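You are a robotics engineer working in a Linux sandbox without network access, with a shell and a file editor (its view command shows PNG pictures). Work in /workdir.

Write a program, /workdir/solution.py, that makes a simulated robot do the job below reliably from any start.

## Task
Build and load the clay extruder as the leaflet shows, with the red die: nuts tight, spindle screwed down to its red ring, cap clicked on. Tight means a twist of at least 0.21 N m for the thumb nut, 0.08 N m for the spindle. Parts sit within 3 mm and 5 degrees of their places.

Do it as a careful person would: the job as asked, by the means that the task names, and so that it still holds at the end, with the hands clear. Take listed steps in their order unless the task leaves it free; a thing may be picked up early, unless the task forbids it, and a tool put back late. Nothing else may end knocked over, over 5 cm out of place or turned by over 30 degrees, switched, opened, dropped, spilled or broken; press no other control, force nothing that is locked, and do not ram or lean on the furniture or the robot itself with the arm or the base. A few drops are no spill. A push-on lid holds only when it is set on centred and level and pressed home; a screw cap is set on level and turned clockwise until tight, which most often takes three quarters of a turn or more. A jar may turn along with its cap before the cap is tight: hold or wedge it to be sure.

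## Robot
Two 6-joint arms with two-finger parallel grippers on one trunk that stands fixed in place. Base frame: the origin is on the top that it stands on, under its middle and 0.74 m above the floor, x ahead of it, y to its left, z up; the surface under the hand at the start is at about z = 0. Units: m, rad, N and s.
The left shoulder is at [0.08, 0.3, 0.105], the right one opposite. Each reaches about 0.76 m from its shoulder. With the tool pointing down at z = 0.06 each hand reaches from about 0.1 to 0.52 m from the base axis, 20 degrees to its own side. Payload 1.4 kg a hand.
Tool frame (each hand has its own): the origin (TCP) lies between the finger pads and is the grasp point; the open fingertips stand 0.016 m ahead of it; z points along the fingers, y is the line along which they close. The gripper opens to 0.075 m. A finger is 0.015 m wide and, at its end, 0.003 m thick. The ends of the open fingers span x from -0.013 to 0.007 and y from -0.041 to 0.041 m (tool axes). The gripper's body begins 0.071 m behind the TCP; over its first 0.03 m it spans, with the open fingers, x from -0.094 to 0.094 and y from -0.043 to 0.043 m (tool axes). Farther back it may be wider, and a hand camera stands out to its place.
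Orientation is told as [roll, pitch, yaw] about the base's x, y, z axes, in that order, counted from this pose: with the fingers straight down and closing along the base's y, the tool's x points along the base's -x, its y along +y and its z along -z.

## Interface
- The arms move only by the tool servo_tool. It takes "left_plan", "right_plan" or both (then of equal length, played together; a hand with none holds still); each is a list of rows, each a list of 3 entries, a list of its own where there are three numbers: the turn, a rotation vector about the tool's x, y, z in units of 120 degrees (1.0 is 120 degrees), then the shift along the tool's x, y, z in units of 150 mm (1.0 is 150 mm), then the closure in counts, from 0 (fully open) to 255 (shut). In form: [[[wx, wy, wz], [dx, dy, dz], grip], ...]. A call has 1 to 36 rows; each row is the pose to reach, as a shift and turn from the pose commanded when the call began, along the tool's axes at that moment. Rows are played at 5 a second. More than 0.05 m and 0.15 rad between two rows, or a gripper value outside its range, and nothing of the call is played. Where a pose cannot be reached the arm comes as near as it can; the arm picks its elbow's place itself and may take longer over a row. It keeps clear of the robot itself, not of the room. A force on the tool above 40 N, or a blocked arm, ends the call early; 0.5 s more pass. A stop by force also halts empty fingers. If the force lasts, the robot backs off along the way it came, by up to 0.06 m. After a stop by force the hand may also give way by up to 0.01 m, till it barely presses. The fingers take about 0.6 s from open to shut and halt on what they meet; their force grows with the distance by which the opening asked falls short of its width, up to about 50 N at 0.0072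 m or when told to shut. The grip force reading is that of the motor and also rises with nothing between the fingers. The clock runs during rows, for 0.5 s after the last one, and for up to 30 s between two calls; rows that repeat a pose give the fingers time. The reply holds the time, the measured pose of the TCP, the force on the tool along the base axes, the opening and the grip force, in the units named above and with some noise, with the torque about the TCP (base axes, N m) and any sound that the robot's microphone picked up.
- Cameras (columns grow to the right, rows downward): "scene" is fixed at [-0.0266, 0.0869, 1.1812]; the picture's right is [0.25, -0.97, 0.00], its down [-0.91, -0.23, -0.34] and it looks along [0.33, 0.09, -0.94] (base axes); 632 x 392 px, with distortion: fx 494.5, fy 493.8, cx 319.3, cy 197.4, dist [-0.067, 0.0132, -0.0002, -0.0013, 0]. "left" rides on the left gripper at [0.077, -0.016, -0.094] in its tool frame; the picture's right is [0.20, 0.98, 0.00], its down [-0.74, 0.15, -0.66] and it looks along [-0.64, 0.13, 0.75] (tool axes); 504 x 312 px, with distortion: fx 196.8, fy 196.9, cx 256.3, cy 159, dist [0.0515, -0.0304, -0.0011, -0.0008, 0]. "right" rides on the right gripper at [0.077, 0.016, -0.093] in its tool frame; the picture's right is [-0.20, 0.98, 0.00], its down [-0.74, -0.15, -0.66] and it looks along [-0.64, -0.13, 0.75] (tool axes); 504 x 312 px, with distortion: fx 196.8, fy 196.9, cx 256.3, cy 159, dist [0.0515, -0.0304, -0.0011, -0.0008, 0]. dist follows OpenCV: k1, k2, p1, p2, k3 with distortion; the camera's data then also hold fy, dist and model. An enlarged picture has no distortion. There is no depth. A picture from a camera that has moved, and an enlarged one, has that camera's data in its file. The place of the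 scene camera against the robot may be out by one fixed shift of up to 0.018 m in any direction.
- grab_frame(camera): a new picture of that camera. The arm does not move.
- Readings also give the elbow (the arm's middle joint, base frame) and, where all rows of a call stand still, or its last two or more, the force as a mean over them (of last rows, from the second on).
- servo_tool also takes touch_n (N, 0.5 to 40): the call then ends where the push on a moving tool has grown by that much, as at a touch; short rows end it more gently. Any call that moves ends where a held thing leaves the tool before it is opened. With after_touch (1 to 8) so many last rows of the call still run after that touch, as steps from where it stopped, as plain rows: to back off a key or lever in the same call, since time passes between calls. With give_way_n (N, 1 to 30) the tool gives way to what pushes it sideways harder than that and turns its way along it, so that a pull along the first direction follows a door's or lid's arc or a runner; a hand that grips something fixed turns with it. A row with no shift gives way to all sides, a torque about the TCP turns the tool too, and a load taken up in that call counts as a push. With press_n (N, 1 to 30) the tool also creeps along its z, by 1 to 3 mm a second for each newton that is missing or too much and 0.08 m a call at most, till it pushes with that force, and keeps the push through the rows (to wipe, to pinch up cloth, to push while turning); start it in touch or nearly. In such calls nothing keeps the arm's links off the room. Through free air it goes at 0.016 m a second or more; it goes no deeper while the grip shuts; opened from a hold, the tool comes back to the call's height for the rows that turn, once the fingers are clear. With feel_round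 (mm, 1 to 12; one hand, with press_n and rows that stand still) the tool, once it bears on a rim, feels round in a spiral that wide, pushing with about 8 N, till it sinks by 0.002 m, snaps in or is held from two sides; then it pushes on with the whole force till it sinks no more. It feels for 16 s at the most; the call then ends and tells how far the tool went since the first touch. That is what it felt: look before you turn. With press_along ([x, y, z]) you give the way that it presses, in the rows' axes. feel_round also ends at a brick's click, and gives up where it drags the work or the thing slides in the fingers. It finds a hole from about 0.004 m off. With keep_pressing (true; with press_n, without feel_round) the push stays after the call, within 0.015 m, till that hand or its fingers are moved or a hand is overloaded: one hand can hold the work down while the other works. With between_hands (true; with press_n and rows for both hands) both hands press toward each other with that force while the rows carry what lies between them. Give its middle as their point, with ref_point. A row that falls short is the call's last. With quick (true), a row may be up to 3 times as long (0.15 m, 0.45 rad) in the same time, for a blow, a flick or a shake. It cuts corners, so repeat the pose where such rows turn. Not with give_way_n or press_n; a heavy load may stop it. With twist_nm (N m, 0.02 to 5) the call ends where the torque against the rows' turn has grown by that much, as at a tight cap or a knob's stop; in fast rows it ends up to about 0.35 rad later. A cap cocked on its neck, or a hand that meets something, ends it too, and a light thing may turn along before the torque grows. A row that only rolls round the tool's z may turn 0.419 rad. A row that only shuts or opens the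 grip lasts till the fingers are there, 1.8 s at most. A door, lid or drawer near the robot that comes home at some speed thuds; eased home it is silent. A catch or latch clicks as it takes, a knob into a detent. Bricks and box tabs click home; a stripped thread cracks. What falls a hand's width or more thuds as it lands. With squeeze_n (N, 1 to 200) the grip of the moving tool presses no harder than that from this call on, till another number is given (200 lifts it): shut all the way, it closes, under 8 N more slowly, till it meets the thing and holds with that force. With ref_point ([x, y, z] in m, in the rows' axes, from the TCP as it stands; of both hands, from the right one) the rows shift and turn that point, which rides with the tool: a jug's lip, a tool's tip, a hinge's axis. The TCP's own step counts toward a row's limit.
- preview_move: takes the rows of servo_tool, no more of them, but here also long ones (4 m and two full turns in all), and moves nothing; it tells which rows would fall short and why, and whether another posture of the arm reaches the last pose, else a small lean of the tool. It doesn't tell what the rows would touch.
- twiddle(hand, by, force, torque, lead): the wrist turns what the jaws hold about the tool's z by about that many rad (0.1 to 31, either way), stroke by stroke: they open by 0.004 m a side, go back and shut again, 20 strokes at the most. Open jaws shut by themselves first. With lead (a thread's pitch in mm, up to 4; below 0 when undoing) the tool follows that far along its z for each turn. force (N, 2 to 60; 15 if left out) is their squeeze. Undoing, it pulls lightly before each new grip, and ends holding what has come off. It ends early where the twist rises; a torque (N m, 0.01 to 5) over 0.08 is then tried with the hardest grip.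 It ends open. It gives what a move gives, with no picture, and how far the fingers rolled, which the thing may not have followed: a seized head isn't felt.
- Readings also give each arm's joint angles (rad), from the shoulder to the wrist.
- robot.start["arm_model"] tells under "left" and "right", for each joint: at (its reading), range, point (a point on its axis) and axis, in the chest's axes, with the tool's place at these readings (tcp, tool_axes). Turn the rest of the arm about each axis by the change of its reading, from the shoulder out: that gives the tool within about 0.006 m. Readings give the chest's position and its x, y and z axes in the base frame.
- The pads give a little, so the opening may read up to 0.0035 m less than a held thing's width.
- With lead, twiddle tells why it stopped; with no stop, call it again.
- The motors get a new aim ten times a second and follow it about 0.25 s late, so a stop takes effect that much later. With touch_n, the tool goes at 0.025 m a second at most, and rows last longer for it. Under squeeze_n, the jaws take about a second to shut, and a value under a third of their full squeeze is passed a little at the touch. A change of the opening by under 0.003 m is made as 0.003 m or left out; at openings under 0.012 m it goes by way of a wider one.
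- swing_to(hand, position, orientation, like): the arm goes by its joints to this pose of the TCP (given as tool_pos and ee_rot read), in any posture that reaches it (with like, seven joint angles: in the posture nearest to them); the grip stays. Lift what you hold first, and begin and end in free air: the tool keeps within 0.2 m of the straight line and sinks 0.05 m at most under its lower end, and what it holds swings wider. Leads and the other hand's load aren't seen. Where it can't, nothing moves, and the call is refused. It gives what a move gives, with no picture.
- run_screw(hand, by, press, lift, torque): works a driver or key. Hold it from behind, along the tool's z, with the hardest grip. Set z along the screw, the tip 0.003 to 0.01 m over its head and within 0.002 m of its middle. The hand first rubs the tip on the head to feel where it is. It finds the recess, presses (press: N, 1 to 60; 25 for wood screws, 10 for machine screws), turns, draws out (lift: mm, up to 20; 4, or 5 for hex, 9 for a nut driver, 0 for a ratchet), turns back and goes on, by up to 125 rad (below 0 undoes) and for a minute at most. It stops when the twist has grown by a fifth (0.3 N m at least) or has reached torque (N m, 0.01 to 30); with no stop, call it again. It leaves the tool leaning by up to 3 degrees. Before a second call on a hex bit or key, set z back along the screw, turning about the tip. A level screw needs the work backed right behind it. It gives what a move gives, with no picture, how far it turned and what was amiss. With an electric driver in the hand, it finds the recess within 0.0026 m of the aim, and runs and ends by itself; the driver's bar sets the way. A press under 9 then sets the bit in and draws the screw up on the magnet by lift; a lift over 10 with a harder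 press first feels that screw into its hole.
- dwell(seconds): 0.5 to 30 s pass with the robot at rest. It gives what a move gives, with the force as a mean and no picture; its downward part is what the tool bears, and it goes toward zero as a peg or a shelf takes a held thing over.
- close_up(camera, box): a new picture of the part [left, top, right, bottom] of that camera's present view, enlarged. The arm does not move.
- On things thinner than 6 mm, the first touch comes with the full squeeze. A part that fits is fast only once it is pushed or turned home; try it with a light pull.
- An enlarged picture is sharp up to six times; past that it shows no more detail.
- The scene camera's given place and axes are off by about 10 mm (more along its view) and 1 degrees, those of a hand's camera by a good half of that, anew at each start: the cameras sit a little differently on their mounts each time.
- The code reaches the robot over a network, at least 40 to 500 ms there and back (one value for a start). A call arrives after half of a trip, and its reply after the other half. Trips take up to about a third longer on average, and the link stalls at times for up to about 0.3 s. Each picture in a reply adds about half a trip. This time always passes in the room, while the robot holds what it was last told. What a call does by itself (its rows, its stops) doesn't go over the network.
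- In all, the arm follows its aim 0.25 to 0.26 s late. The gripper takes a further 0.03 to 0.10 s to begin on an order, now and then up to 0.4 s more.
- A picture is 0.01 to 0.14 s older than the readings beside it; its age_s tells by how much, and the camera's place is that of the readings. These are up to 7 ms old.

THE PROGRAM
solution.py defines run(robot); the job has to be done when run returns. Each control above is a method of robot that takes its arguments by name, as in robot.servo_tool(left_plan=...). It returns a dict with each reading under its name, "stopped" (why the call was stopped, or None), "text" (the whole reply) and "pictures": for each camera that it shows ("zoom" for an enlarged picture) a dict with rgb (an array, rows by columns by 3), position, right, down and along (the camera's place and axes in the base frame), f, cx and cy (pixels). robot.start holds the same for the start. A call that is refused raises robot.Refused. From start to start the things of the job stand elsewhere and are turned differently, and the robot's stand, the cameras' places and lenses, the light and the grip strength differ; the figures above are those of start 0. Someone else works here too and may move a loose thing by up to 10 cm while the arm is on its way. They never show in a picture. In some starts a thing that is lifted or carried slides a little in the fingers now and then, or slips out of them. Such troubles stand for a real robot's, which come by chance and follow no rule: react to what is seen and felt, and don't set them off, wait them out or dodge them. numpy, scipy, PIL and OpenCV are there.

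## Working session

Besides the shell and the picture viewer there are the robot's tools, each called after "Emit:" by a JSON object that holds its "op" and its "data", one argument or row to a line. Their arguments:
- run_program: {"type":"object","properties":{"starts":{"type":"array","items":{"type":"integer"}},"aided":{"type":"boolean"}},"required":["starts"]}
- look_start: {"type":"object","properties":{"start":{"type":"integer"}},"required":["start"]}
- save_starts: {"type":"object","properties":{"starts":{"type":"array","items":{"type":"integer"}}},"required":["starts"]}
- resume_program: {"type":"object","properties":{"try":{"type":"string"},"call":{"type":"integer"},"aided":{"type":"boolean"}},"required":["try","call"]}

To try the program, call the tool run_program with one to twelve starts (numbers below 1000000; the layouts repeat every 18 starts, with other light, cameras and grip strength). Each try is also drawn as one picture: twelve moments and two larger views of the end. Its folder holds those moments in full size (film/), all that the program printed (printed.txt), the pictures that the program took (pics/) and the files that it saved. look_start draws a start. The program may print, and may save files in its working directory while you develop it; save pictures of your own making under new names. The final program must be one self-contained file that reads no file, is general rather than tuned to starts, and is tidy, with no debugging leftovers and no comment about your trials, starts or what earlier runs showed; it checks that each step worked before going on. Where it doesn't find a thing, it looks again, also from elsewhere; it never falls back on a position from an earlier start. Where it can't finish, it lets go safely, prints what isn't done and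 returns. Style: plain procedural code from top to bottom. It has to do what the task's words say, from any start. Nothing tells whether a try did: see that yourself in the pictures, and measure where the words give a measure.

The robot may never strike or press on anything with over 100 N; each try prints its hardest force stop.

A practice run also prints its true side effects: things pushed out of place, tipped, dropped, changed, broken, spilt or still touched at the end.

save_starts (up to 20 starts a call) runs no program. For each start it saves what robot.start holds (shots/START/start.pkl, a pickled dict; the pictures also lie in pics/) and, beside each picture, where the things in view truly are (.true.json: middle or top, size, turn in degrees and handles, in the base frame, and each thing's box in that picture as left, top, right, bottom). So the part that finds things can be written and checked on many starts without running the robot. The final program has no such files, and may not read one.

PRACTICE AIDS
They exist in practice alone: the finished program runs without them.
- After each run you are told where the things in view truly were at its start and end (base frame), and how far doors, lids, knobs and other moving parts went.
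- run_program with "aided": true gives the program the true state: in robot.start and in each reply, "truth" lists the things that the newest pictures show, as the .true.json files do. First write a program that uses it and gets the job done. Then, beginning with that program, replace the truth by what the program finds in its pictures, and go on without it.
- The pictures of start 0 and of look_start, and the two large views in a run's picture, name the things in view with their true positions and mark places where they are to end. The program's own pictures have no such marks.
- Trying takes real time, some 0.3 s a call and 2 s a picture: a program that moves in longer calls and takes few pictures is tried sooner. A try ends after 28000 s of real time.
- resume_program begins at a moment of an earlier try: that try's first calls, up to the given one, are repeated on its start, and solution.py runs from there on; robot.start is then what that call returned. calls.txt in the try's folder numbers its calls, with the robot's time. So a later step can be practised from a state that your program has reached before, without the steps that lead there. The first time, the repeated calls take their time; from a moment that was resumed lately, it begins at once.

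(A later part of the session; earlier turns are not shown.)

```bash
cd /workdir && cat src/7_route.py src/8_calibrate.py src/9_grasp.py
```

```text
# ---------------------------------------------------------------- keeping clear of things

MAST = [rod('black', 58, 0, 50), rod('black', 36, 0, 900)]
FOOT = [rod('black', 48, -105, 45), rod('black', 68, -105, 18), slab('black', 43, 113, -105, -44)]
GUARD = [rod('black', 33, 0, 78)]  # round the seated barrel, which a brush would cock
CARRY = .05  # the height at which parts are carried over the table
HAND_BALLS = np.array([(x, y, -91, 20) for x in (-74, -54, -34, -14) for y in (-23, 0, 23)]
                      + [(-44, 0, -125, 35), (-44, 0, -150, 35), (20, 0, -112, 11), (42, 0, -112, 11), (62, 0, -108, 11)]) / 1000


def finger_balls(gap):
    balls = []
    for z in (14.5, 8, 0, -11, -24, -37, -50, -60, -69):
        low, high, thick = [np.interp(-z, *np.array(FINGER).T[[0, i]] * [[-1], [1]]) for i in (1, 2, 3)]
        for x in np.linspace(low + thick / 2, high - thick / 2, 4):
            balls += [(x, side * (500 * gap + thick / 2), z, thick / 2) for side in (-1, 1)]
    return np.array(balls) / 1000


def filling(solids, pose):
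    """Balls (x, y, z, radius) that roughly fill a body."""
    balls = []
    for part in solids:
        radius = np.clip(part['half'].min(), .005, .012)
        axes = [np.linspace(-1, 1, int(2 * half / radius / 1.5) + 1) * max(half - radius, 0) for half in part['half']]
        centres = np.stack(np.meshgrid(*axes), -1).reshape(-1, 3)
        if part['radius']:
            centres[:, :2] /= np.maximum(norm(centres[:, :2], axis=1) / max(part['radius'] - radius, 1e-4), 1)[:, None]
        if part['half'][2] > .001:
            balls += [(*centre, radius) for centre in apply(pose, centres + part['middle'])]
    return np.array(balls)


def tool_balls(arm, gap, held=None):
    """The hand, with the thing that it holds, as balls in the tool's frame."""
    balls = [finger_balls(gap), HAND_BALLS, [(.083, -.017 * np.sign(arm['foot'][1, 3]), -.102, .02)]]
    return np.vstack(balls + ([filling(SHAPES[held['kind']], held['pose'])] if held else []))


def in_the_way(arm, but=None):
    """The bodies to keep clear of; a thing that was not seen again counts until it is found."""
    return bodies(arm['things'] + arm['doubted'], but) + [(GUARD, barrel['pose']) for barrel in seated(arm, 'barrel')]


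def distance_to(solids, pose, points):
    """Distance of points from a body, negative inside."""
    local, nearest = apply(inverse(pose), points), np.inf
    for part in solids:
        if part['half'][2] > .001:
            x, y, z = np.moveaxis(abs(local - part['middle']) - part['half'] + np.array([1, 1, 0]) * part['radius'], -1, 0)
            flat = np.hypot(np.maximum(x, 0), np.maximum(y, 0)) + np.minimum(np.maximum(x, y), 0) - part['radius']
            nearest = np.minimum(nearest, np.hypot(np.maximum(flat, 0), np.maximum(z, 0)) + np.minimum(np.maximum(flat, z), 0))
    return nearest


def clearance(arm, joints, balls, obstacles, floor=0.):
    """For rows of joint angles, the room between the arm and the obstacles, the table at that floor, and the robot itself."""
    joints = np.atleast_2d(joints)
    reached = leeway(arm, joints) > .02
    room = np.full(len(joints), -1.)
    if not reached.any():
        return room
    upper, fore, wrist, tool = [base_of(arm) @ link for link in links(joints[reached])]

    def placed(link, local):
        return np.array(local)[:, :3] @ link[:, :3, :3].transpose(0, 2, 1) + link[:, None, :3, 3]

    hand = np.concatenate([placed(tool, balls), placed(wrist, [(0, 0, 0), (0, 0, -WRIST), (.05, 0, -WRIST)])], 1)
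    points = np.concatenate([hand, placed(fore, [(x, 0, .06) for x in (.04, .09, .14, .19)])], 1)
    radii = np.r_[balls[:, 3], [.045] * 3, [.035] * 4]
    nearest = points[..., 2] - floor
    for solids, pose in obstacles:
        near = norm(points - pose[:3, 3], axis=-1) < norm(corners(solids), axis=1).max() + .12
        nearest[near] = np.minimum(nearest[near], distance_to(solids, pose, points[near]))
    itself = np.minimum(distance_to(MAST, np.eye(4), points), distance_to(FOOT, arm['foot'], points))
    folded = norm(hand[:, :, None] - placed(upper, [(0, 0, z) for z in (.06, .12, .18)])[:, None], axis=-1).min(-1) - .038
    itself = np.min([(itself - radii).min(1), (folded - radii[:-4]).min(1), norm(fore[:, :2, 3], axis=1) - .12], 0)
    room[reached] = np.minimum((nearest - radii).min(1), 2.5 * itself)  # the robot's own place is known better
    for barred in arm['barred']:
        room[reached] = np.minimum(room[reached], .2 * (norm(joints[reached] - barred, axis=1) - .15))
    return room


def hazard(arm, joints):
    """How badly a held part would land from here: from high up, tilted, or on other things."""
    if not arm['held']:
        return np.zeros(joints.shape[:-1])
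    kind, parts = arm['held']['kind'], tool_at(arm, joints) @ arm['held']['pose']
    tilt = np.arccos(np.clip(parts[..., 2, 2], -1, 1)) * (kind not in LYING)
    open_table = cv2.distanceTransform(np.uint8(~covered(arm['things'])), cv2.DIST_L2, 3) * CELL
    above_things = np.clip(2 - open_table[cells_of(parts[..., :2, 3])] / .025, 0, 1)
    return np.maximum(parts[..., 2, 3] - CARRY, 0) / .025 + tilt / .1 + 3 * above_things


def waypoints(arm, start, goal, spread):
    """Random joint angles round the way from start to goal; most of them keep a held part level and low."""
    dice, count = arm['dice'], 300
    joints = start + dice.choice(np.linspace(0, 1, 5), (count, 1)) * (goal - start) + dice.normal(0, spread, (count, 6))
    if not arm['held']:
        return joints
    parts = tool_at(arm, joints) @ arm['held']['pose']
    if arm['held']['kind'] not in LYING:
        parts[:, :3, :3] = spin(2, np.arctan2(parts[:, 1, 0], parts[:, 0, 0]))[:, :3, :3]
    parts[:, 2, 3] = CARRY + dice.choice([0, 0, 0, .02, .05, .1, .15], count)
    return np.where(dice.random((count, 1)) < spread / 3, joints, joints_for(arm, parts @ inverse(arm['held']['pose'])))


def route(arm, goal, balls, obstacles, margin):
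    """Joint waypoints to the goal that keep the margin, except near ends that lie closer. None if there is no way."""
    ends = np.array([np.clip(joints_now(arm), LOW + arm['errors']['offset'] + .025, HIGH + arm['errors']['offset'] - .025), goal])
    room, tools = clearance(arm, ends, balls, obstacles) - .003, tool_at(arm, ends)

    def clear(rows, floor=0.):
        away = norm(tool_at(arm, rows)[:, None, :3, 3] - tools[:, :3, 3], axis=-1)
        return clearance(arm, rows, balls, obstacles, floor) > np.minimum(margin, (room + .2 * np.maximum(away - .035, 0)).min(1))

    exits = joints_for(arm, np.array([leaned(arm, shift(z=up) @ tool @ shift(z=-back)) for tool in tools
                                      for up, back in ((.025, 0), (.06, 0), (.1, 0), (0, .05), (0, .1))]))
    nodes, lengths, free = np.vstack([ends, exits[clear(exits)]]), np.zeros((2, 2)), set()
    for spread in (.15 if arm['held'] else 0, .25, .4, .6):
        if spread:
            fresh = np.vstack([waypoints(arm, *ends, spread * share) for share in (1, 2)])
            nodes = np.vstack([nodes, arm['dice'].permutation(fresh[clear(fresh, .01 if arm['held'] else .06)])[:60]])
        steps, old = nodes[:, None] - nodes, lengths
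        risk = hazard(arm, np.array([nodes + share * steps for share in (.15, .5, .85)])).mean(0)
        lengths = norm(steps * [2, 2, 2, 1, 1, .5], axis=-1) * (1 + risk) + .2
        lengths[:len(old), :len(old)][np.isinf(old)] = np.inf
        for _ in range(150):
            before = dijkstra(lengths, indices=1, return_predecessors=True)[1]
            path = [0]
            while path[-1] > -1 and path[-1] != 1:
                path.append(before[path[-1]])
            if path[-1] != 1:
                break
            for a, b in zip(path, path[1:]):
                if (a, b) not in free and not clear(np.array(divide(nodes[a], nodes[b], .012, .06))).all():
                    lengths[a, b] = lengths[b, a] = np.inf
                    break
                free.add((a, b))
            else:
                return list(nodes[path[1:]])
    return None


def travel(arm, goal, margin=.025):
    """Moves through free air to these joint angles."""
    if leeway(arm, goal) < 0:
        raise Setback('a pose is out of reach')
    balls = tool_balls(arm, reading(arm, 'finger_gap'), arm['held'])
    for share in (1, .5, .3):
        path = route(arm, goal, balls, in_the_way(arm), margin * share)
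        if path:
            aims = [motors(arm)] + list(motors_for(arm, np.array(path)))
            stopped = follow(arm, [row for a, b in zip(aims, aims[1:]) for row in divide(a, b)])
            if stopped:
                raise Setback(f'the arm was stopped on its way ({stopped})')
            return
    raise Setback('there is no clear way for the arm')


def leaned(arm, tool, point=(0, 0, 0)):
    """The tool's pose, leaned about one of its points no more than the wrist needs: ahead, or outward off to the side."""
    pivot = apply(tool, point)
    outward = np.arctan2(*(pivot - arm['foot'][:3, 3])[1::-1])
    hinge = shift(*pivot) @ spin(2, outward - np.clip(outward, -.55, .55))
    options = hinge @ spin(1, -np.arange(0, 1.2, .01)) @ inverse(hinge) @ tool
    return options[np.argmax(leeway(arm, joints_for(arm, options)) > .03)]


def plumb(arm, tool, start, end):
    """Moves the hand straight up or down, from one height above this pose to another."""
    heights = np.linspace(start, end, int(abs(end - start) / .012) + 2)[1:]
    return follow(arm, aims_for(arm, [leaned(arm, shift(z=z) @ tool) for z in heights]))


def rise(arm, height):
    return plumb(arm, tool_now(arm), 0, height)


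def parked(arm, swing=1.9):
    """The arm swung to its own side with the hand high; it is drawn in when it points at the table."""
    shoulder = 0 if swing > 1.5 else -.45
    return np.array([swing * np.sign(arm['foot'][1, 3]), shoulder, 1 - shoulder, 1.3, 0, 0])
# ---------------------------------------------------------------- calibrating the arm on the stand

TYPICAL, SPREAD = [np.concatenate([entry[i] for entry in ERRORS.values()]).astype(float) for i in (0, 1)]
STAND_MIDDLE = np.array([0, 0, .06])
STAND_MARKS = np.array([(x, y, z, 1) for y in (-POST, POST) for x, z in ((-.05, 0), (.05, 0), (0, .05), (0, .17))])


def with_errors(arm, vector):
    cuts = np.cumsum([len(value) for value, _ in ERRORS.values()])[:-1]
    return dict(arm, errors=dict(zip(ERRORS, np.split(vector, cuts))))


def stand_seen(arm, first, angles, ways):
    """Where the hand camera has the stand, first taken to be at that pose, for rows of motor angles."""
    x, y, yaw = arm['errors']['stand']
    return inverse(tool_at(arm, true_joints(arm, angles, ways)) @ mount_of(arm)) @ first @ shift(x, y) @ spin(2, yaw)


def differences(poses, others):
    return np.concatenate([(poses - others)[..., :3, :] @ np.append(STAND_MIDDLE, 1), rotvec(poses @ inverse(others))], -1)


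def next_viewpoint(arm, first, estimate, doubt, margin):
    """Of many clear poses that show the stand, the joint angles that tell most about the errors."""
    dice, count = arm['dice'], 4000
    towards = np.arctan2(*(stand_of(arm)[:2, 3] - arm['foot'][:2, 3])[::-1])
    cameras = (shift(*apply(stand_of(arm), [0, 0, .08])) @ spin(2, towards + dice.uniform(-1.4, 1.4, count))
               @ spin(1, np.pi / 2 + dice.uniform(.2, 1.2, count)) @ spin(2, -np.pi / 2 + dice.uniform(-1, 1, count)))
    cameras[:, :3, 3] -= cameras[:, :3, 2] * dice.uniform(.2, .38, (count, 1))
    cameras = cameras @ spin(0, dice.uniform(-.5, -.2, count)) @ spin(1, dice.uniform(-.4, .4, count))
    marks = inverse(cameras) @ stand_of(arm) @ STAND_MARKS.T
    above_fingers = (abs(marks[:, :2] / marks[:, 2:3] + [[0], [.42]]) < [[1.1], [.33]]).all(1)
    cameras = cameras[above_fingers.mean(1) > .6]
    options = joints_for(arm, cameras @ inverse(mount_of(arm)))
    options = options[leeway(arm, options) > .12][:250]
    options = options[clearance(arm, options, tool_balls(arm, .075), in_the_way(arm), floor=.06) > margin]
    if not len(options):
        raise Setback('there is no clear view of the stand')
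    angles = motors_for(arm, options)
    seen = np.array([stand_seen(with_errors(arm, estimate + change), first, angles, 0) for change in np.eye(len(estimate) + 1, len(estimate), -1) * 1e-5])
    slopes = differences(seen[1:], seen[0]).transpose(1, 2, 0) / 1e-5 / np.array([.001] * 3 + [.003] * 3)[:, None]
    gain = np.linalg.slogdet(np.eye(6) + slopes @ doubt @ slopes.transpose(0, 2, 1))[1]
    best = np.argmax(gain - .5 * norm(options - joints_now(arm), axis=1))
    return options[best], np.sqrt(np.diag(slopes[best] @ doubt @ slopes[best].T)[:3].max()) / 1000


def sight_stand(arm, doubt):
    """The stand as the hand camera shows it now, or None."""
    guess, shape = stand_of(arm), SHAPES['stand']
    view = look(arm, arm['hand'], apply(guess, corners(shape)), doubt + .01)
    if view is None:
        return None
    others, pivot = in_view(arm, arm['hand'], arm['stand']), apply(guess, STAND_MIDDLE)
    along = (pivot - view['pose'][:3, 3]) / norm(pivot - view['pose'][:3, 3])
    fits = []
    for depth in np.array([0, -.4, .4, -.8, .8]) * doubt:
        found = fit(view, shape, shift(*along * depth) @ guess, [doubt] * 3 + [2 * doubt] * 3, others[-1:], doubt)
        found = fit(view, shape, found['pose'], [.02] * 3 + [.06] * 3, others[-1:], .003)
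        fits.append(fit(view, shape, found['pose'], [.02] * 3 + [.06] * 3, others, pivot=apply(found['pose'], STAND_MIDDLE)))
        if fits[-1]['score'] > .75:
            break
    best = max(fits, key=lambda found: found['score'])
    if best['score'] < .62 or best['count'] < 80:
        return None
    whiten = np.linalg.cholesky(inverse(inverse(best['weight']) + np.diag(np.square([.0004] * 3 + [.0015] * 3)))).T
    return dict(angles=motors(arm), way=arm['way'], camera=view['pose'], pose=best['pose'], whiten=whiten)


def sight_fingers(arm):
    """The TCP in the hand camera's frame, by the outline of the fingertips, or None."""
    tool, shape = tool_now(arm), hand_shape(reading(arm, 'finger_gap'))[1:]
    view = look(arm, arm['hand'], apply(tool, [(0, -.06, 0), (0, .06, 0)]))
    found = fit(view, shape, tool, [.008] * 3 + [.003] * 3, search=.012, pivot=tool[:3, 3])
    found = fit(dict(view, lenient=.6), shape, found['pose'], [.004] * 3 + [.003] * 3, pivot=found['pose'][:3, 3])
    return apply(inverse(view['pose']), found['pose'][:3, 3]) if found['score'] > .85 else None


def stand_of(arm):
    return arm['stand']['pose']


def calibrate(arm, wanted=14):
    """Estimates the arm's errors and the stand's pose from views of it and of the fingertips; the scene's things move along."""
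    first, estimate, doubt, sights, tips = stand_of(arm), TYPICAL, np.diag(SPREAD ** 2), [], []

    def misfit(vector):
        batch = {key: np.array([sight[key] for sight in sights]) for key in sights[0]}
        model = with_errors(arm, vector)
        expected = batch['camera'] @ stand_seen(model, first, batch['angles'], batch['way'])
        miss = (batch['whiten'] @ differences(expected, batch['pose'])[..., None])[..., 0]
        reach = (inverse(mount_of(model))[:3, 3] - np.median(tips, 0)) / [.0003, .0004, .0006] if tips else []
        return np.r_[(miss / (1 + (miss ** 2).sum(1, keepdims=True) / 20) ** .25).ravel(), reach, (vector - TYPICAL) / SPREAD]

    for _ in range(2 * wanted):
        margin = .07 if len(sights) < 2 else .04
        joints, unsure = next_viewpoint(arm, first, estimate, doubt, margin)
        travel(arm, joints, margin)
        call(arm, 'dwell', seconds=.5)
        sight, tip = sight_stand(arm, min(2 * unsure + .005, .07)), sight_fingers(arm)
        if tip is not None:
            tips.append(tip)
        if sight:
            sights.append(sight)
            solved = least_squares(misfit, estimate, x_scale=SPREAD, max_nfev=30)
            estimate, doubt = solved.x, inverse(solved.jac.T @ solved.jac)
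            arm['errors'] = with_errors(arm, estimate)['errors']
            x, y, yaw = arm['errors']['stand']
            correction = first @ shift(x, y) @ spin(2, yaw) @ inverse(stand_of(arm))
            arm['scene'], arm['bare'] = correction @ arm['scene'], apply(correction, arm['bare'])
            for thing in arm['things']:
                thing['pose'] = correction @ thing['pose']
        if len(sights) == wanted:
            return
    if len(sights) < wanted / 2:
        raise Setback('the hand camera does not show the stand well')
# ---------------------------------------------------------------- choosing how to hold a part

# width between the fingers, height of the contact and of the fingertips (mm); squeeze (N); leans that suit the seat (degrees)
GRIPS = dict(die=(45, 12.8, 9.3, 45, (-14, -12, -10)), barrel=(57, 80, 75, 45, range(4, 33, 4)),
             slug=(42, 24, 18, 4, range(0, 37, 4)), piston=(22, 27, 21, 30, range(0, 37, 4)),
             crosshead=(32, 7, 1.5, 45, range(-28, 29, 4)), nut=(30, 11, 4, 40, range(30, 43, 4)),
             spindle=(28, 65, 54, 45, range(44, 61, 4)),
             handle=(28, 12.5, 7.5, 40, range(32, 53, 4)), cap=(22, 10, 4, 40, range(28, 49, 4)))
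ALL_ROUND, BOTH_WAYS = np.radians(np.arange(-180, 180, 15)), np.array([0, np.pi])
# The directions in which the fingers may close on a part, on the table and at its seat, where they are not free.
TABLE_YAWS = dict(die=BOTH_WAYS, crosshead=BOTH_WAYS, handle=BOTH_WAYS,
                  spindle=np.add.outer(BOTH_WAYS, np.radians([0, -8, 8, -16, 16])).ravel())
SEAT_YAWS = dict(die=BOTH_WAYS, barrel=BOTH_WAYS, crosshead=BOTH_WAYS, handle=np.radians([-46, 46]))
# How far above its seat a part is still free, and how far above it the straight way down begins.
FREE = dict(die=(.007, .11), barrel=(.009, .03), slug=(.016, .031), piston=(.022, .034), crosshead=(.009, .012),
            nut=(.011, .022), spindle=(.008, .019), handle=(.032, .04), cap=(.012, .02))
ROOM = .012


def grip_pose(kind, yaw, lean):
    """The tool's pose on a part, in the part's frame, for one yaw or an array of them."""
    _, contact, tip = np.array(GRIPS[kind][:3]) / 1000
    ahead = .006 if kind in LYING else .016 - (contact - tip - .006 * abs(np.sin(lean))) / np.cos(lean)
    return shift(z=contact) @ spin(2, yaw) @ spin(1, -lean) @ DOWNWARD @ shift(z=-ahead)


def open_gap(kind):
    """The gap for going down over a part; at the die the fingertips are to land on the flange."""
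    return GRIPS[kind][0] / 1000 + (.007 if kind == 'die' else .016)


def hover_back(kind):
    """How far back along its axis the tool stands to look at a part before it takes it."""
    return .026 + (height_of(kind) - GRIPS[kind][2] / 1000 if kind not in LYING else .026)


def ease(arm, paths, gap, obstacles):
    """For paths of tool poses, how much room they leave in the worst place, up to ROOM; joint limits count too."""
    joints = joints_for(arm, paths)
    score = np.minimum(leeway(arm, joints).min(1) * .1 - .003, ROOM)
    reached = score > 0
    if reached.any():
        room = clearance(arm, joints[reached].reshape(-1, 6), tool_balls(arm, gap), obstacles, floor=-.008)
        score[reached] = np.minimum(score[reached], room.reshape(reached.sum(), -1).min(1))
    return score


def pick_ease(arm, kind, tools, obstacles):
    """The ease of taking a part with the tool at each of these poses."""
    paths = np.stack([tools @ shift(z=-hover_back(kind)), tools @ shift(z=-hover_back(kind) / 2), tools, shift(z=.028) @ tools], 1)
    return ease(arm, paths, open_gap(kind), obstacles) - .001 * abs(np.nan_to_num(joints_for(arm, tools)[:, 4:])).sum(1)


def best_pick(arm, thing, lean):
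    """The easiest yaw at which to take a thing with this lean, after its ease."""
    kind = thing['kind']
    yaws = TABLE_YAWS.get(kind, ALL_ROUND)
    score = pick_ease(arm, kind, thing['pose'] @ grip_pose(kind, yaws, lean), in_the_way(arm, thing))
    score -= .01 * abs(wrapped(yaws, np.pi)) * (kind in LYING)
    return score.max(), yaws[score.argmax()]


def best_seat(arm, thing, seat, lean):
    """The easiest yaw at which to bring a thing to its seat with this lean, after its ease."""
    kind, obstacles = thing['kind'], in_the_way(arm, thing)
    yaws = SEAT_YAWS.get(kind, ALL_ROUND)
    tools = seat @ grip_pose(kind, yaws, lean)
    paths = np.stack([shift(z=FREE[kind][0]) @ tools, shift(z=.004) @ tools], 1)
    score = ease(arm, paths, GRIPS[kind][0] / 1000 - .006, obstacles) - .002 * abs(np.nan_to_num(joints_for(arm, tools)[:, 4:])).sum(1)
    return score.max(), yaws[score.argmax()]


def choose_grip(arm, thing, seat):
    """The lean and yaw for taking a thing, and the yaw at its seat, that suit both places best. None if none does."""
    choices, leans = [], np.radians(GRIPS[thing['kind']][4])
    seats = [best_seat(arm, thing, seat, lean) for lean in leans]
    for lean, (giving, seat_yaw) in zip(leans, seats):
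        taking, yaw = best_pick(arm, thing, lean)
        if taking > .002 and giving >= min(0, max(seats)[0]):
            choices.append((min(taking, giving) + .3 * max(taking, giving) - .004 * abs(lean), lean, yaw, seat_yaw))
    return max(choices)[1:] if choices else None


def free_spots(arm, kind, but=None):
    """Poses on bare table, clear of the other things, at which a part may be laid down."""
    reach = norm(arm['bare'][:, :2] - arm['foot'][:2, 3], axis=1)
    spots, lying = arm['bare'][(reach > .15) & (reach < .46)], LYING.get(kind, np.eye(4))
    bare = np.zeros(GRID.shape[:2], np.uint8)
    bare[cells_of(arm['bare'][:, :2])] = 1
    room = cv2.distanceTransform(cv2.dilate(bare, np.ones((11, 11))), cv2.DIST_L2, 3)[cells_of(spots[:, :2])] * CELL + .03
    room = np.min([room] + [distance_to(solids, pose, spots + [0, 0, .003]) for solids, pose in in_the_way(arm, but)], 0)
    room -= norm(apply(lying, corners(SHAPES[kind]))[:, :2], axis=1).max()
    spots = spots[room > min(.03, np.sort(room)[-10:].min() - 1e-6)]
    return np.array([shift(*spot) @ spin(2, yaw) @ lying for spot in arm['dice'].permutation(spots)[:40] for yaw in ALL_ROUND[::2]])


def odd_grips(kind):
    """Tool poses on a part that serve to move it on the table, and by how much each is less good than a plain one."""
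    places = [(0, TABLE_YAWS.get(kind, ALL_ROUND) if kind != 'die' else ALL_ROUND)]
    if kind == 'crosshead':
        places += [(x, BOTH_WAYS) for x in (-.036, -.018, .018, .036)]
    elif kind == 'handle':
        places += [(0, BOTH_WAYS + skew) for skew in (-.5, -.25, .25, .5)]
        places += [(x, BOTH_WAYS + skew) for x in (-.052, .052) for skew in (-.35, 0, .35)]
    leans = np.radians(np.arange(-48, 67, 6))
    if kind in LYING:
        leans = np.radians(np.outer([1, -1], np.arange(46, 119, 6))).ravel()
    grips = [(shift(x) @ grip, .04 * abs(x) + .002 * abs(wrapped(yaw, np.pi)) * (kind in SYMMETRY))
             for x, yaws in places for lean in leans for yaw, grip in zip(yaws, grip_pose(kind, yaws, lean))]
    if kind == 'spindle':  # by the faces of its collar, beside the shaft
        grips += [(shift(z=.065) @ spin(1, tilt) @ spin(2, lean) @ spin(1, np.pi / 2) @ spin(2, yaw) @ shift(z=-.0235), .005)
                  for tilt in (0, .14) for lean in np.radians(np.arange(-54, 55, 9)) for yaw in BOTH_WAYS + np.pi / 2]
    return np.array([grip for grip, _ in grips]), np.array([cost for _, cost in grips])


def choose_detour(arm, thing, seat=None):
    """The ease of moving a thing, the grip, and a spot to lay it down at from which it can go to its seat, if one is given."""
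    kind, obstacles = thing['kind'], in_the_way(arm, thing)
    (grips, costs), spots = odd_grips(kind), free_spots(arm, kind, thing)
    taking, retaking = pick_ease(arm, kind, thing['pose'] @ grips, obstacles), ROOM
    if seat is not None:
        seats = sorted(((best_seat(arm, thing, seat, lean)[0], lean) for lean in np.radians(GRIPS[kind][4])), reverse=True)
        retaking = np.max([np.minimum(giving + .004, pick_ease(arm, kind, spots @ grip_pose(kind, yaw, lean), obstacles))
                           for giving, lean in seats[:6:2] for yaw in BOTH_WAYS], 0)
    choices = []
    for i in np.argsort(costs - taking)[:12:2]:
        laying = np.minimum(retaking, pick_ease(arm, kind, spots @ grips[i], obstacles))
        choices.append((min(taking[i], laying.max()) + .3 * max(taking[i], laying.max()) - costs[i], i, laying.argmax()))
    _, i, spot = max(choices)
    return taking[i], grips[i], spots[spot]


def choose_move(arm, thing, seat):
    """What to move, with which grip and where to, for a thing that cannot go straight to its seat: itself or a neighbour."""
    room, grip, spot = choose_detour(arm, thing, seat)
    if room < .003:
        neighbours = [(distance_to(SHAPES[other['kind']], other['pose'], middle_of(thing)), i, other)
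                      for i, other in enumerate(loose(arm)) if other['kind'] in GRIPS and other is not thing]
        for _, _, other in sorted(neighbour for neighbour in neighbours if neighbour[0] < .08):
            aside = choose_detour(arm, other)
            if aside[0] > room + .002:
                return other, *aside[1:]
    if room < -.003:
        raise Setback(f'the {thing["kind"]} lies where the fingers cannot take it')
    return thing, grip, spot
```

```bash
cd /workdir && cat src/A_handle.py src/B_screw.py
```

```text
# ---------------------------------------------------------------- taking a part from the table

def loose(arm, kind=None):
    return [thing for thing in arm['things'] if not thing.get('seated') and thing['kind'] not in ('stand', 'leaflet')
            and kind in (None, thing['kind'])]


def seated(arm, kind):
    return [thing for thing in arm['things'] if thing.get('seated') and thing['kind'] == kind]


def list_seated(arm, kind, seat):
    arm['things'].append(dict(kind=kind, pose=seat, seated=True))
    return arm['things'][-1]


def is_listed(arm, thing):
    return any(other is thing for other in arm['things'])


def forget(arm, thing):
    arm['things'] = [other for other in arm['things'] if other is not thing]


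def doubt_place(arm, thing):
    if is_listed(arm, thing):
        forget(arm, thing)
        arm['doubted'].append(thing)


def point_camera(arm, point, near, far):
    """Points the open hand at a point from this range of distances, with nothing in the camera's way. Returns whether it could."""
    way, lean, roll, back = arm['dice'].uniform([-np.pi, 0, -np.pi, near], [np.pi, 1.05, np.pi, far], (6000, 4)).T
    tools = shift(*point) @ spin(2, way) @ spin(1, -lean) @ spin(2, roll) @ DOWNWARD
    tools[:, :3, 3] -= back[:, None] * tools[:, :3, 2]
    tools = tools[leeway(arm, joints_for(arm, tools)) > .08][:500]
    if not len(tools):
        return False
    joints, sights = joints_for(arm, tools), (tools @ mount_of(arm))[:, :3, 3] - point
    lines = point + np.linspace(.15, 1, 12)[:, None, None] * sights
    beside = np.min([distance_to(solids, pose, lines) for solids, pose in in_the_way(arm) + [(MAST, np.eye(4))]], 0)
    slant = np.arccos(sights[:, 2] / norm(sights, axis=1))
    cost = abs(joints[:, 4:]).sum(1) + 5 * norm(sights, axis=1) + 5 * np.maximum(slant - .8, 0) + 30 * np.maximum(.04 - beside, 0).sum(0)
    room = clearance(arm, joints, tool_balls(arm, .075), in_the_way(arm), floor=.07)
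    best = np.argmax(np.minimum(room, .035) - .003 * cost - (room < .012))
    if room[best] >= .012:
        travel(arm, joints[best])
        set_gap(arm, .075)
    return room[best] >= .012


def overlook(arm, point):
    """Looks at a place on the table from well above everything, and checks what lies round it."""
    if point_camera(arm, np.r_[point[:2], .03], .11, .2):
        for thing in loose(arm):
            if norm((middle_of(thing) - point)[:2]) < .16:
                check(arm, thing, .012)
        scan(arm, arm['hand'])


def check(arm, thing, doubt, give=0.):
    """Measures a loose thing anew, and doubts it if it is plainly not there. Returns whether its place can be relied on."""
    pose, quality = measure(arm, arm['hand'], thing['kind'], thing['pose'], doubt, thing)
    if quality > SEEN:
        thing['pose'] = on_table(arm, arm['hand'], thing['kind'], pose, give)
    elif thing.get('faint') and not quality < SEEN / 5:
        return True
    elif quality <= SEEN:
        doubt_place(arm, thing)
    return quality > SEEN


def search(arm, kind, count=1):
    """A loose part of this kind, once so many are listed: found by the scene camera, else by the hand camera."""
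    def lacking():
        return len(loose(arm, kind)) < count

    if lacking():
        scan(arm, arm['hand'])
    for swing in (1.9, 0):
        if lacking():
            travel(arm, parked(arm, swing))
            scan(arm, 'scene')
    for reach, angles in ((.4, (0, .6, -.6, 1.2, -1.2)), (.2, (-1, 0, 1)), (.58, (.9, .45, 0, -.45, -.9))):
        for angle in angles:
            if lacking():
                overlook(arm, arm['foot'][:3, 3] * [1, 1, 0] + reach * np.array([np.cos(angle), np.sin(angle), 0]))
    if lacking():
        raise Setback(f'the {kind} is not to be found')
    return loose(arm, kind)[0]


def is_holding(arm):
    """Whether the fingers' gap suits the held part; the handle's knobs and the faces of the spindle's collar are narrower."""
    kind, by_faces = arm['held']['kind'], abs(arm['held']['pose'][1, 2]) > .7
    return -.006 - .008 * (kind == 'handle') < reading(arm, 'finger_gap') - GRIPS[kind][0] / 1000 + .014 * by_faces < .003


def measure_held(arm):
    """Measures how the part sits between the fingers."""
    held, tool = arm['held'], tool_now(arm)
    if not is_holding(arm):
        raise Setback(f'the {held["kind"]} is no longer between the fingers')
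    shape, guess = SHAPES[held['kind']], tool @ held['pose']
    view = look(arm, arm['hand'], apply(guess, corners(shape)), .008)
    axes = np.kron(np.eye(2), tool[:3, :3])
    spread = axes @ np.diag(np.square([.003, .001, .003, .015, .04 if held['kind'] in LYING else .08, .015])) @ axes.T
    others, pivot, fits = in_view(arm, arm['hand']), apply(tool, [0, 0, .011]), []
    for swung in (0, -.15, .15, -.3, .3):
        found = fit(view, shape, nudged(guess, np.r_[0, 0, 0, swung * tool[:3, 1]], pivot), spread, others, .006, pivot)
        fits.append(fit(dict(view, lenient=.6), shape, found['pose'], spread, others, pivot=pivot))
        if fits[-1]['score'] > .75:
            break
    found = max(fits, key=lambda found: found['score'] + .08 * (found is fits[0]))
    if found['score'] > .6:
        held['pose'] = inverse(tool) @ found['pose']
    return found


def grasp(arm, thing, grip):
    """Goes over a thing, looks again and takes it with the tool at this pose on it. Returns False if it is not where it was."""
    kind, expected = thing['kind'], thing['pose']
    set_gap(arm, open_gap(kind))
    travel(arm, joints_for(arm, expected @ grip @ shift(z=-hover_back(kind))))
    if not check(arm, thing, .008, .003):
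        doubt_place(arm, thing)
        return False
    if norm((thing['pose'] - expected)[:3, 3]) > .008:
        return False
    if kind not in TABLE_YAWS:
        thing['pose'] = shift(*thing['pose'][:3, 3]) @ spin(2, heading(expected))
    elif abs(wrapped(heading(thing['pose']) - heading(expected))) > .2:
        return False
    goal = thing['pose'] @ grip
    glide(arm, goal @ shift(z=-hover_back(kind) + .02))
    settle(arm, goal @ shift(z=-hover_back(kind) + .02), .002)
    glide(arm, goal)
    settle(arm, goal, .001, 5)
    set_gap(arm, 0, squeeze_n=GRIPS[kind][3])
    arm['held'] = dict(kind=kind, pose=inverse(tool_now(arm)) @ thing['pose'])
    if not is_holding(arm):
        arm['barred'] = arm['barred'][-2:] + [joints_now(arm)]
        let_go(arm, open_gap(kind), hover_back(kind))
        doubt_place(arm, thing)
        return False
    forget(arm, thing)
    glide(arm, shift(z=.025) @ tool_now(arm))
    measure_held(arm)
    return True


def let_go(arm, gap, back):
    """Opens the fingers and draws them back along the tool's axis."""
    arm['held'] = None
    set_gap(arm, gap)
    glide(arm, tool_now(arm) @ shift(z=-back))


def lay_down(arm, goal):
    """Lays the held part on the table, with the tool at this pose."""
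    kind = arm['held']['kind']
    goal = shift(z=-apply(goal @ arm['held']['pose'], corners(SHAPES[kind]))[:, 2].min()) @ goal
    travel(arm, joints_for(arm, shift(z=.025) @ goal))
    glide(arm, shift(z=.004) @ goal)
    glide(arm, shift(z=-.001) @ goal)
    pose = tool_now(arm) @ arm['held']['pose']
    if kind in LYING:
        pose = shift(*apply(pose, [0, 0, .0505])[:2]) @ spin(2, np.arctan2(pose[1, 2], pose[0, 2])) @ LYING[kind]
    let_go(arm, open_gap(kind), hover_back(kind))
    arm['things'].insert(0, dict(kind=kind, pose=pose))
    check(arm, arm['things'][0], .008)


def put_aside(arm):
    """Lays the held part on a free spot of the table."""
    kind, spots = arm['held']['kind'], free_spots(arm, arm['held']['kind'])
    tools = np.vstack([spots @ spin(2, yaw) @ inverse(arm['held']['pose']) for yaw in BOTH_WAYS])
    lay_down(arm, tools[pick_ease(arm, kind, tools, in_the_way(arm)).argmax()])


def take(arm, kind, seat):
    """Takes a part of this kind so that it can go to the seat. Returns the yaw that it is to have there."""
    for _ in range(8):
        thing = search(arm, kind)
        overlook(arm, middle_of(thing))
        if not is_listed(arm, thing):
            continue
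        choice = choose_grip(arm, thing, seat)
        if choice:
            lean, yaw, seat_yaw = choice
            if grasp(arm, thing, grip_pose(kind, yaw, lean)):
                arm['held']['pose'] = arm['held']['pose'] @ spin(2, yaw)
                return seat_yaw
        else:
            thing, grip, spot = choose_move(arm, thing, seat)
            if grasp(arm, thing, grip):
                lay_down(arm, spot @ grip)
    raise Setback(f'the {kind} could not be taken')


# ---------------------------------------------------------------- setting a part in its place

# Where a part is tried round its measured place: along the camera's line of sight, where the measure is weakest, and across it.
NUDGES = sorted(((along, across) for along in np.arange(-3, 4) * .0015 for across in np.arange(-2, 3) * .0012),
                key=lambda nudge: np.hypot(nudge[0] / 2.2, nudge[1]))[:19]


def seen_shift(arm, guide, point):
    """By how much the hand camera sees a seated thing away from its listed place, at this point."""
    shape = SHAPES[guide['kind']]
    view = look(arm, arm['hand'], [point], .085 if guide['kind'] in ('stand', 'crosshead') else .045) or look(arm, arm['hand'])
    others = in_view(arm, arm['hand'], guide)
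    if arm['held']:
        others.append((SHAPES[arm['held']['kind']], tool_now(arm) @ arm['held']['pose']))
    found = fit(view, shape, guide['pose'], [.002, .002, .001, .003, .003, .005], others, search=.004, pivot=point)
    return np.clip(found['change'][:3], -.002, .002) if found['score'] > .5 else np.zeros(3), found


def bring(arm, seat, guide):
    """Carries the held part over its seat and measures it, and the guide if any. Returns the tool's pose that seats it."""
    kind = arm['held']['kind']
    travel(arm, joints_for(arm, leaned(arm, shift(z=FREE[kind][1]) @ seat @ inverse(arm['held']['pose']))))
    measure_held(arm)
    plumb(arm, seat @ inverse(arm['held']['pose']), FREE[kind][1], FREE[kind][0] + .004)
    measure_held(arm)
    correction = seen_shift(arm, guide, seat[:3, 3])[0] if guide else np.zeros(3)
    return shift(*correction) @ seat @ inverse(arm['held']['pose'])


def lower(arm, goal):
    """Lowers the held part from where it is free to the goal; where it catches, it is lifted and tried beside."""
    kind, foot = arm['held']['kind'], arm['held']['pose'][:3, 3]
    free, sight = FREE[kind][0], apply(goal, foot) - (goal @ mount_of(arm))[:3, 3]

    def height_now():
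        return apply(tool_now(arm), foot)[2] - apply(goal, foot)[2]

    def sinks(x, y, height, extra=0.):
        glide(arm, leaned(arm, shift(x, y, height - extra) @ goal, foot), .004)
        return height_now() < max(height + .003, .001 if kind in THREADS else .002)

    for along, across in NUDGES:
        x, y = spin(2, np.arctan2(sight[1], sight[0]))[:2, :2] @ [along + .0012 * (kind in THREADS), across]
        above = leaned(arm, shift(x, y, free) @ goal, foot)
        glide(arm, above)
        settle(arm, above)
        if kind in THREADS and height_now() < free / 2:
            return  # the thread has caught it
        if all(sinks(x, y, height) or sinks(x, y, height, .002) for height in np.linspace(free, -.002, int(free / .009) + 2)[1:]):
            return
    raise Setback(f'the {kind} does not go in')


def leave(arm):
    """Lets go of the held part where it is and lifts the fingers clear of it."""
    kind, arm['held'] = arm['held']['kind'], None
    clear = height_of(kind) - GRIPS[kind][2] / 1000 + .008
    set_gap(arm, reading(arm, 'finger_gap') + .006)
    rise(arm, clear)
    if FREE[kind][1] > clear + .03:
        set_gap(arm, .03)
        rise(arm, FREE[kind][1] - clear)


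def inspect(arm, thing, seat):
    """Measures a listed part that should be at this seat. Returns its pose and the share of its outline that fits."""
    kind, shape, others = thing['kind'], SHAPES[thing['kind']], in_view(arm, arm['hand'], thing)
    view = look(arm, arm['hand'], apply(seat, corners(shape)), .02) or look(arm, arm['hand'])
    spread = [.001, .001, .006, .05, .05, .03 if kind in SYMMETRY else .001]
    fits = [fit(view, shape, shift(z=z) @ seat, spread, others) for z in (0, .006, .012, -.006)]
    fits = [fit(dict(view, lenient=.6), shape, found['pose'], spread, others) for found in fits]
    return max(fits, key=lambda found: found['score'])
# ---------------------------------------------------------------- screwing

# pitch (m), how far the part goes down its thread (m), the twist that ends a stroke (N m), squeeze (N)
THREADS = dict(nut=(.00125, .007, .35, 60), spindle=(.00175, .011, .27, 50))
TIGHT = dict(nut=.5, spindle=.35)  # the twist that the job asks, with room for the joints' friction (N m)


def stroke_yaws(arm, axis, grip):
    """The widest clear run of yaws through which the hand can turn the held part on this axis, clockwise."""
    yaws = np.radians(np.arange(120, -121, -4))
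    tools = axis @ spin(2, yaws) @ grip
    gap, depth = GRIPS[arm['held']['kind']][0] / 1000 + .012, THREADS[arm['held']['kind']][1]
    clear = ease(arm, np.stack([shift(z=z) @ tools for z in (.01, -.001 - depth)], 1), gap, in_the_way(arm)) > 0
    run = max(np.split(np.arange(len(yaws)), np.flatnonzero(~clear)), key=len)
    if len(run) < 12:
        raise Setback('there is no room to turn the hand')
    return yaws[run[clear[run]]]


def start_thread(arm, kind, seat, guide):
    """Takes a part, sets it on its thread above this seat and lists it there."""
    depth = THREADS[kind][1]
    axis = shift(*seat[:3, 3] + [0, 0, depth + .001])
    take(arm, kind, axis)
    yaws = stroke_yaws(arm, axis, inverse(arm['held']['pose']))
    goal = bring(arm, axis @ spin(2, yaws[0]), guide)
    lower(arm, goal)
    axis[2, 3] = (goal @ arm['held']['pose'])[2, 3] - .001
    arm['thread'] = list_seated(arm, kind, axis)
    arm['thread'].update(end=axis[2, 3] - depth, yaws=yaws, grip=inverse(arm['held']['pose']))


def stroke(arm, thread):
    """Turns the held part down its thread. Returns the angle turned and why the stroke ended early, if it did."""
    (pitch, _, twist, _), yaws = THREADS[thread['kind']], thread['yaws']
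    tools = np.array([shift(z=pitch * (yaw - yaws[0]) / 2 / np.pi) @ thread['pose'] @ spin(2, yaw) for yaw in yaws]) @ thread['grip']
    stopped = follow(arm, aims_for(arm, tools), push=1, twist_nm=twist)
    turned = yaws[0] - heading(tool_now(arm) @ inverse(thread['grip']))
    thread['pose'][2, 3] = max(thread['pose'][2, 3] - pitch * turned / 2 / np.pi, thread['end'])
    return turned, stopped


def regrip(arm, thread):
    """Opens the fingers, brings the hand to where its strokes begin, from round or above the thread, and grips again."""
    kind, axis, grip, first = thread['kind'], thread['pose'], thread['grip'], thread['yaws'][0]
    start, gap = axis @ spin(2, first) @ grip, GRIPS[kind][0] / 1000 + .012
    if arm['held']:
        arm['held'] = None
        set_gap(arm, gap)
        follow(arm, aims_for(arm, axis @ spin(2, np.linspace(heading(tool_now(arm) @ inverse(grip)), first, 16)) @ grip))
    else:
        set_gap(arm, gap)
        travel(arm, joints_for(arm, leaned(arm, shift(z=hover_back(kind)) @ start)))
        plumb(arm, start, hover_back(kind), 0)
    settle(arm, start, .0015)
    set_gap(arm, 0, squeeze_n=THREADS[kind][3])
    arm['held'] = dict(kind=kind, pose=inverse(grip))
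    if not is_holding(arm):
        forget(arm, thread)
        arm['thread'] = None
        raise Setback(f'the {kind} is not on its thread')


def is_tight(arm, thread):
    """Turns the held part slowly through a stroke and feels whether the twist rises well above what the job asks."""
    for aim in aims_for(arm, thread['pose'] @ spin(2, thread['yaws'][1::2]) @ thread['grip']):
        stopped = play(arm, [aim] * 3)
        if reading(arm, 'torque')[2] > TIGHT[thread['kind']]:
            return True
        if stopped:
            break
    return False


def screw_down(arm, thread):
    """Turns a part past the end of its thread by count, and on until it is felt to be tight."""
    turns, stops = (thread['pose'][2, 3] - thread['end']) / THREADS[thread['kind']][0], 0
    if not arm['held']:
        regrip(arm, thread)
    while turns > -4:
        turned, stopped = stroke(arm, thread)
        turns, stops = turns - max(turned, .2) / 2 / np.pi, stops + 1 if stopped else 0
        regrip(arm, thread)
        if turns < -1 or stops > 3:
            if is_tight(arm, thread):
                return
            regrip(arm, thread)
    raise Setback(f'the {thread["kind"]} does not get tight')
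```

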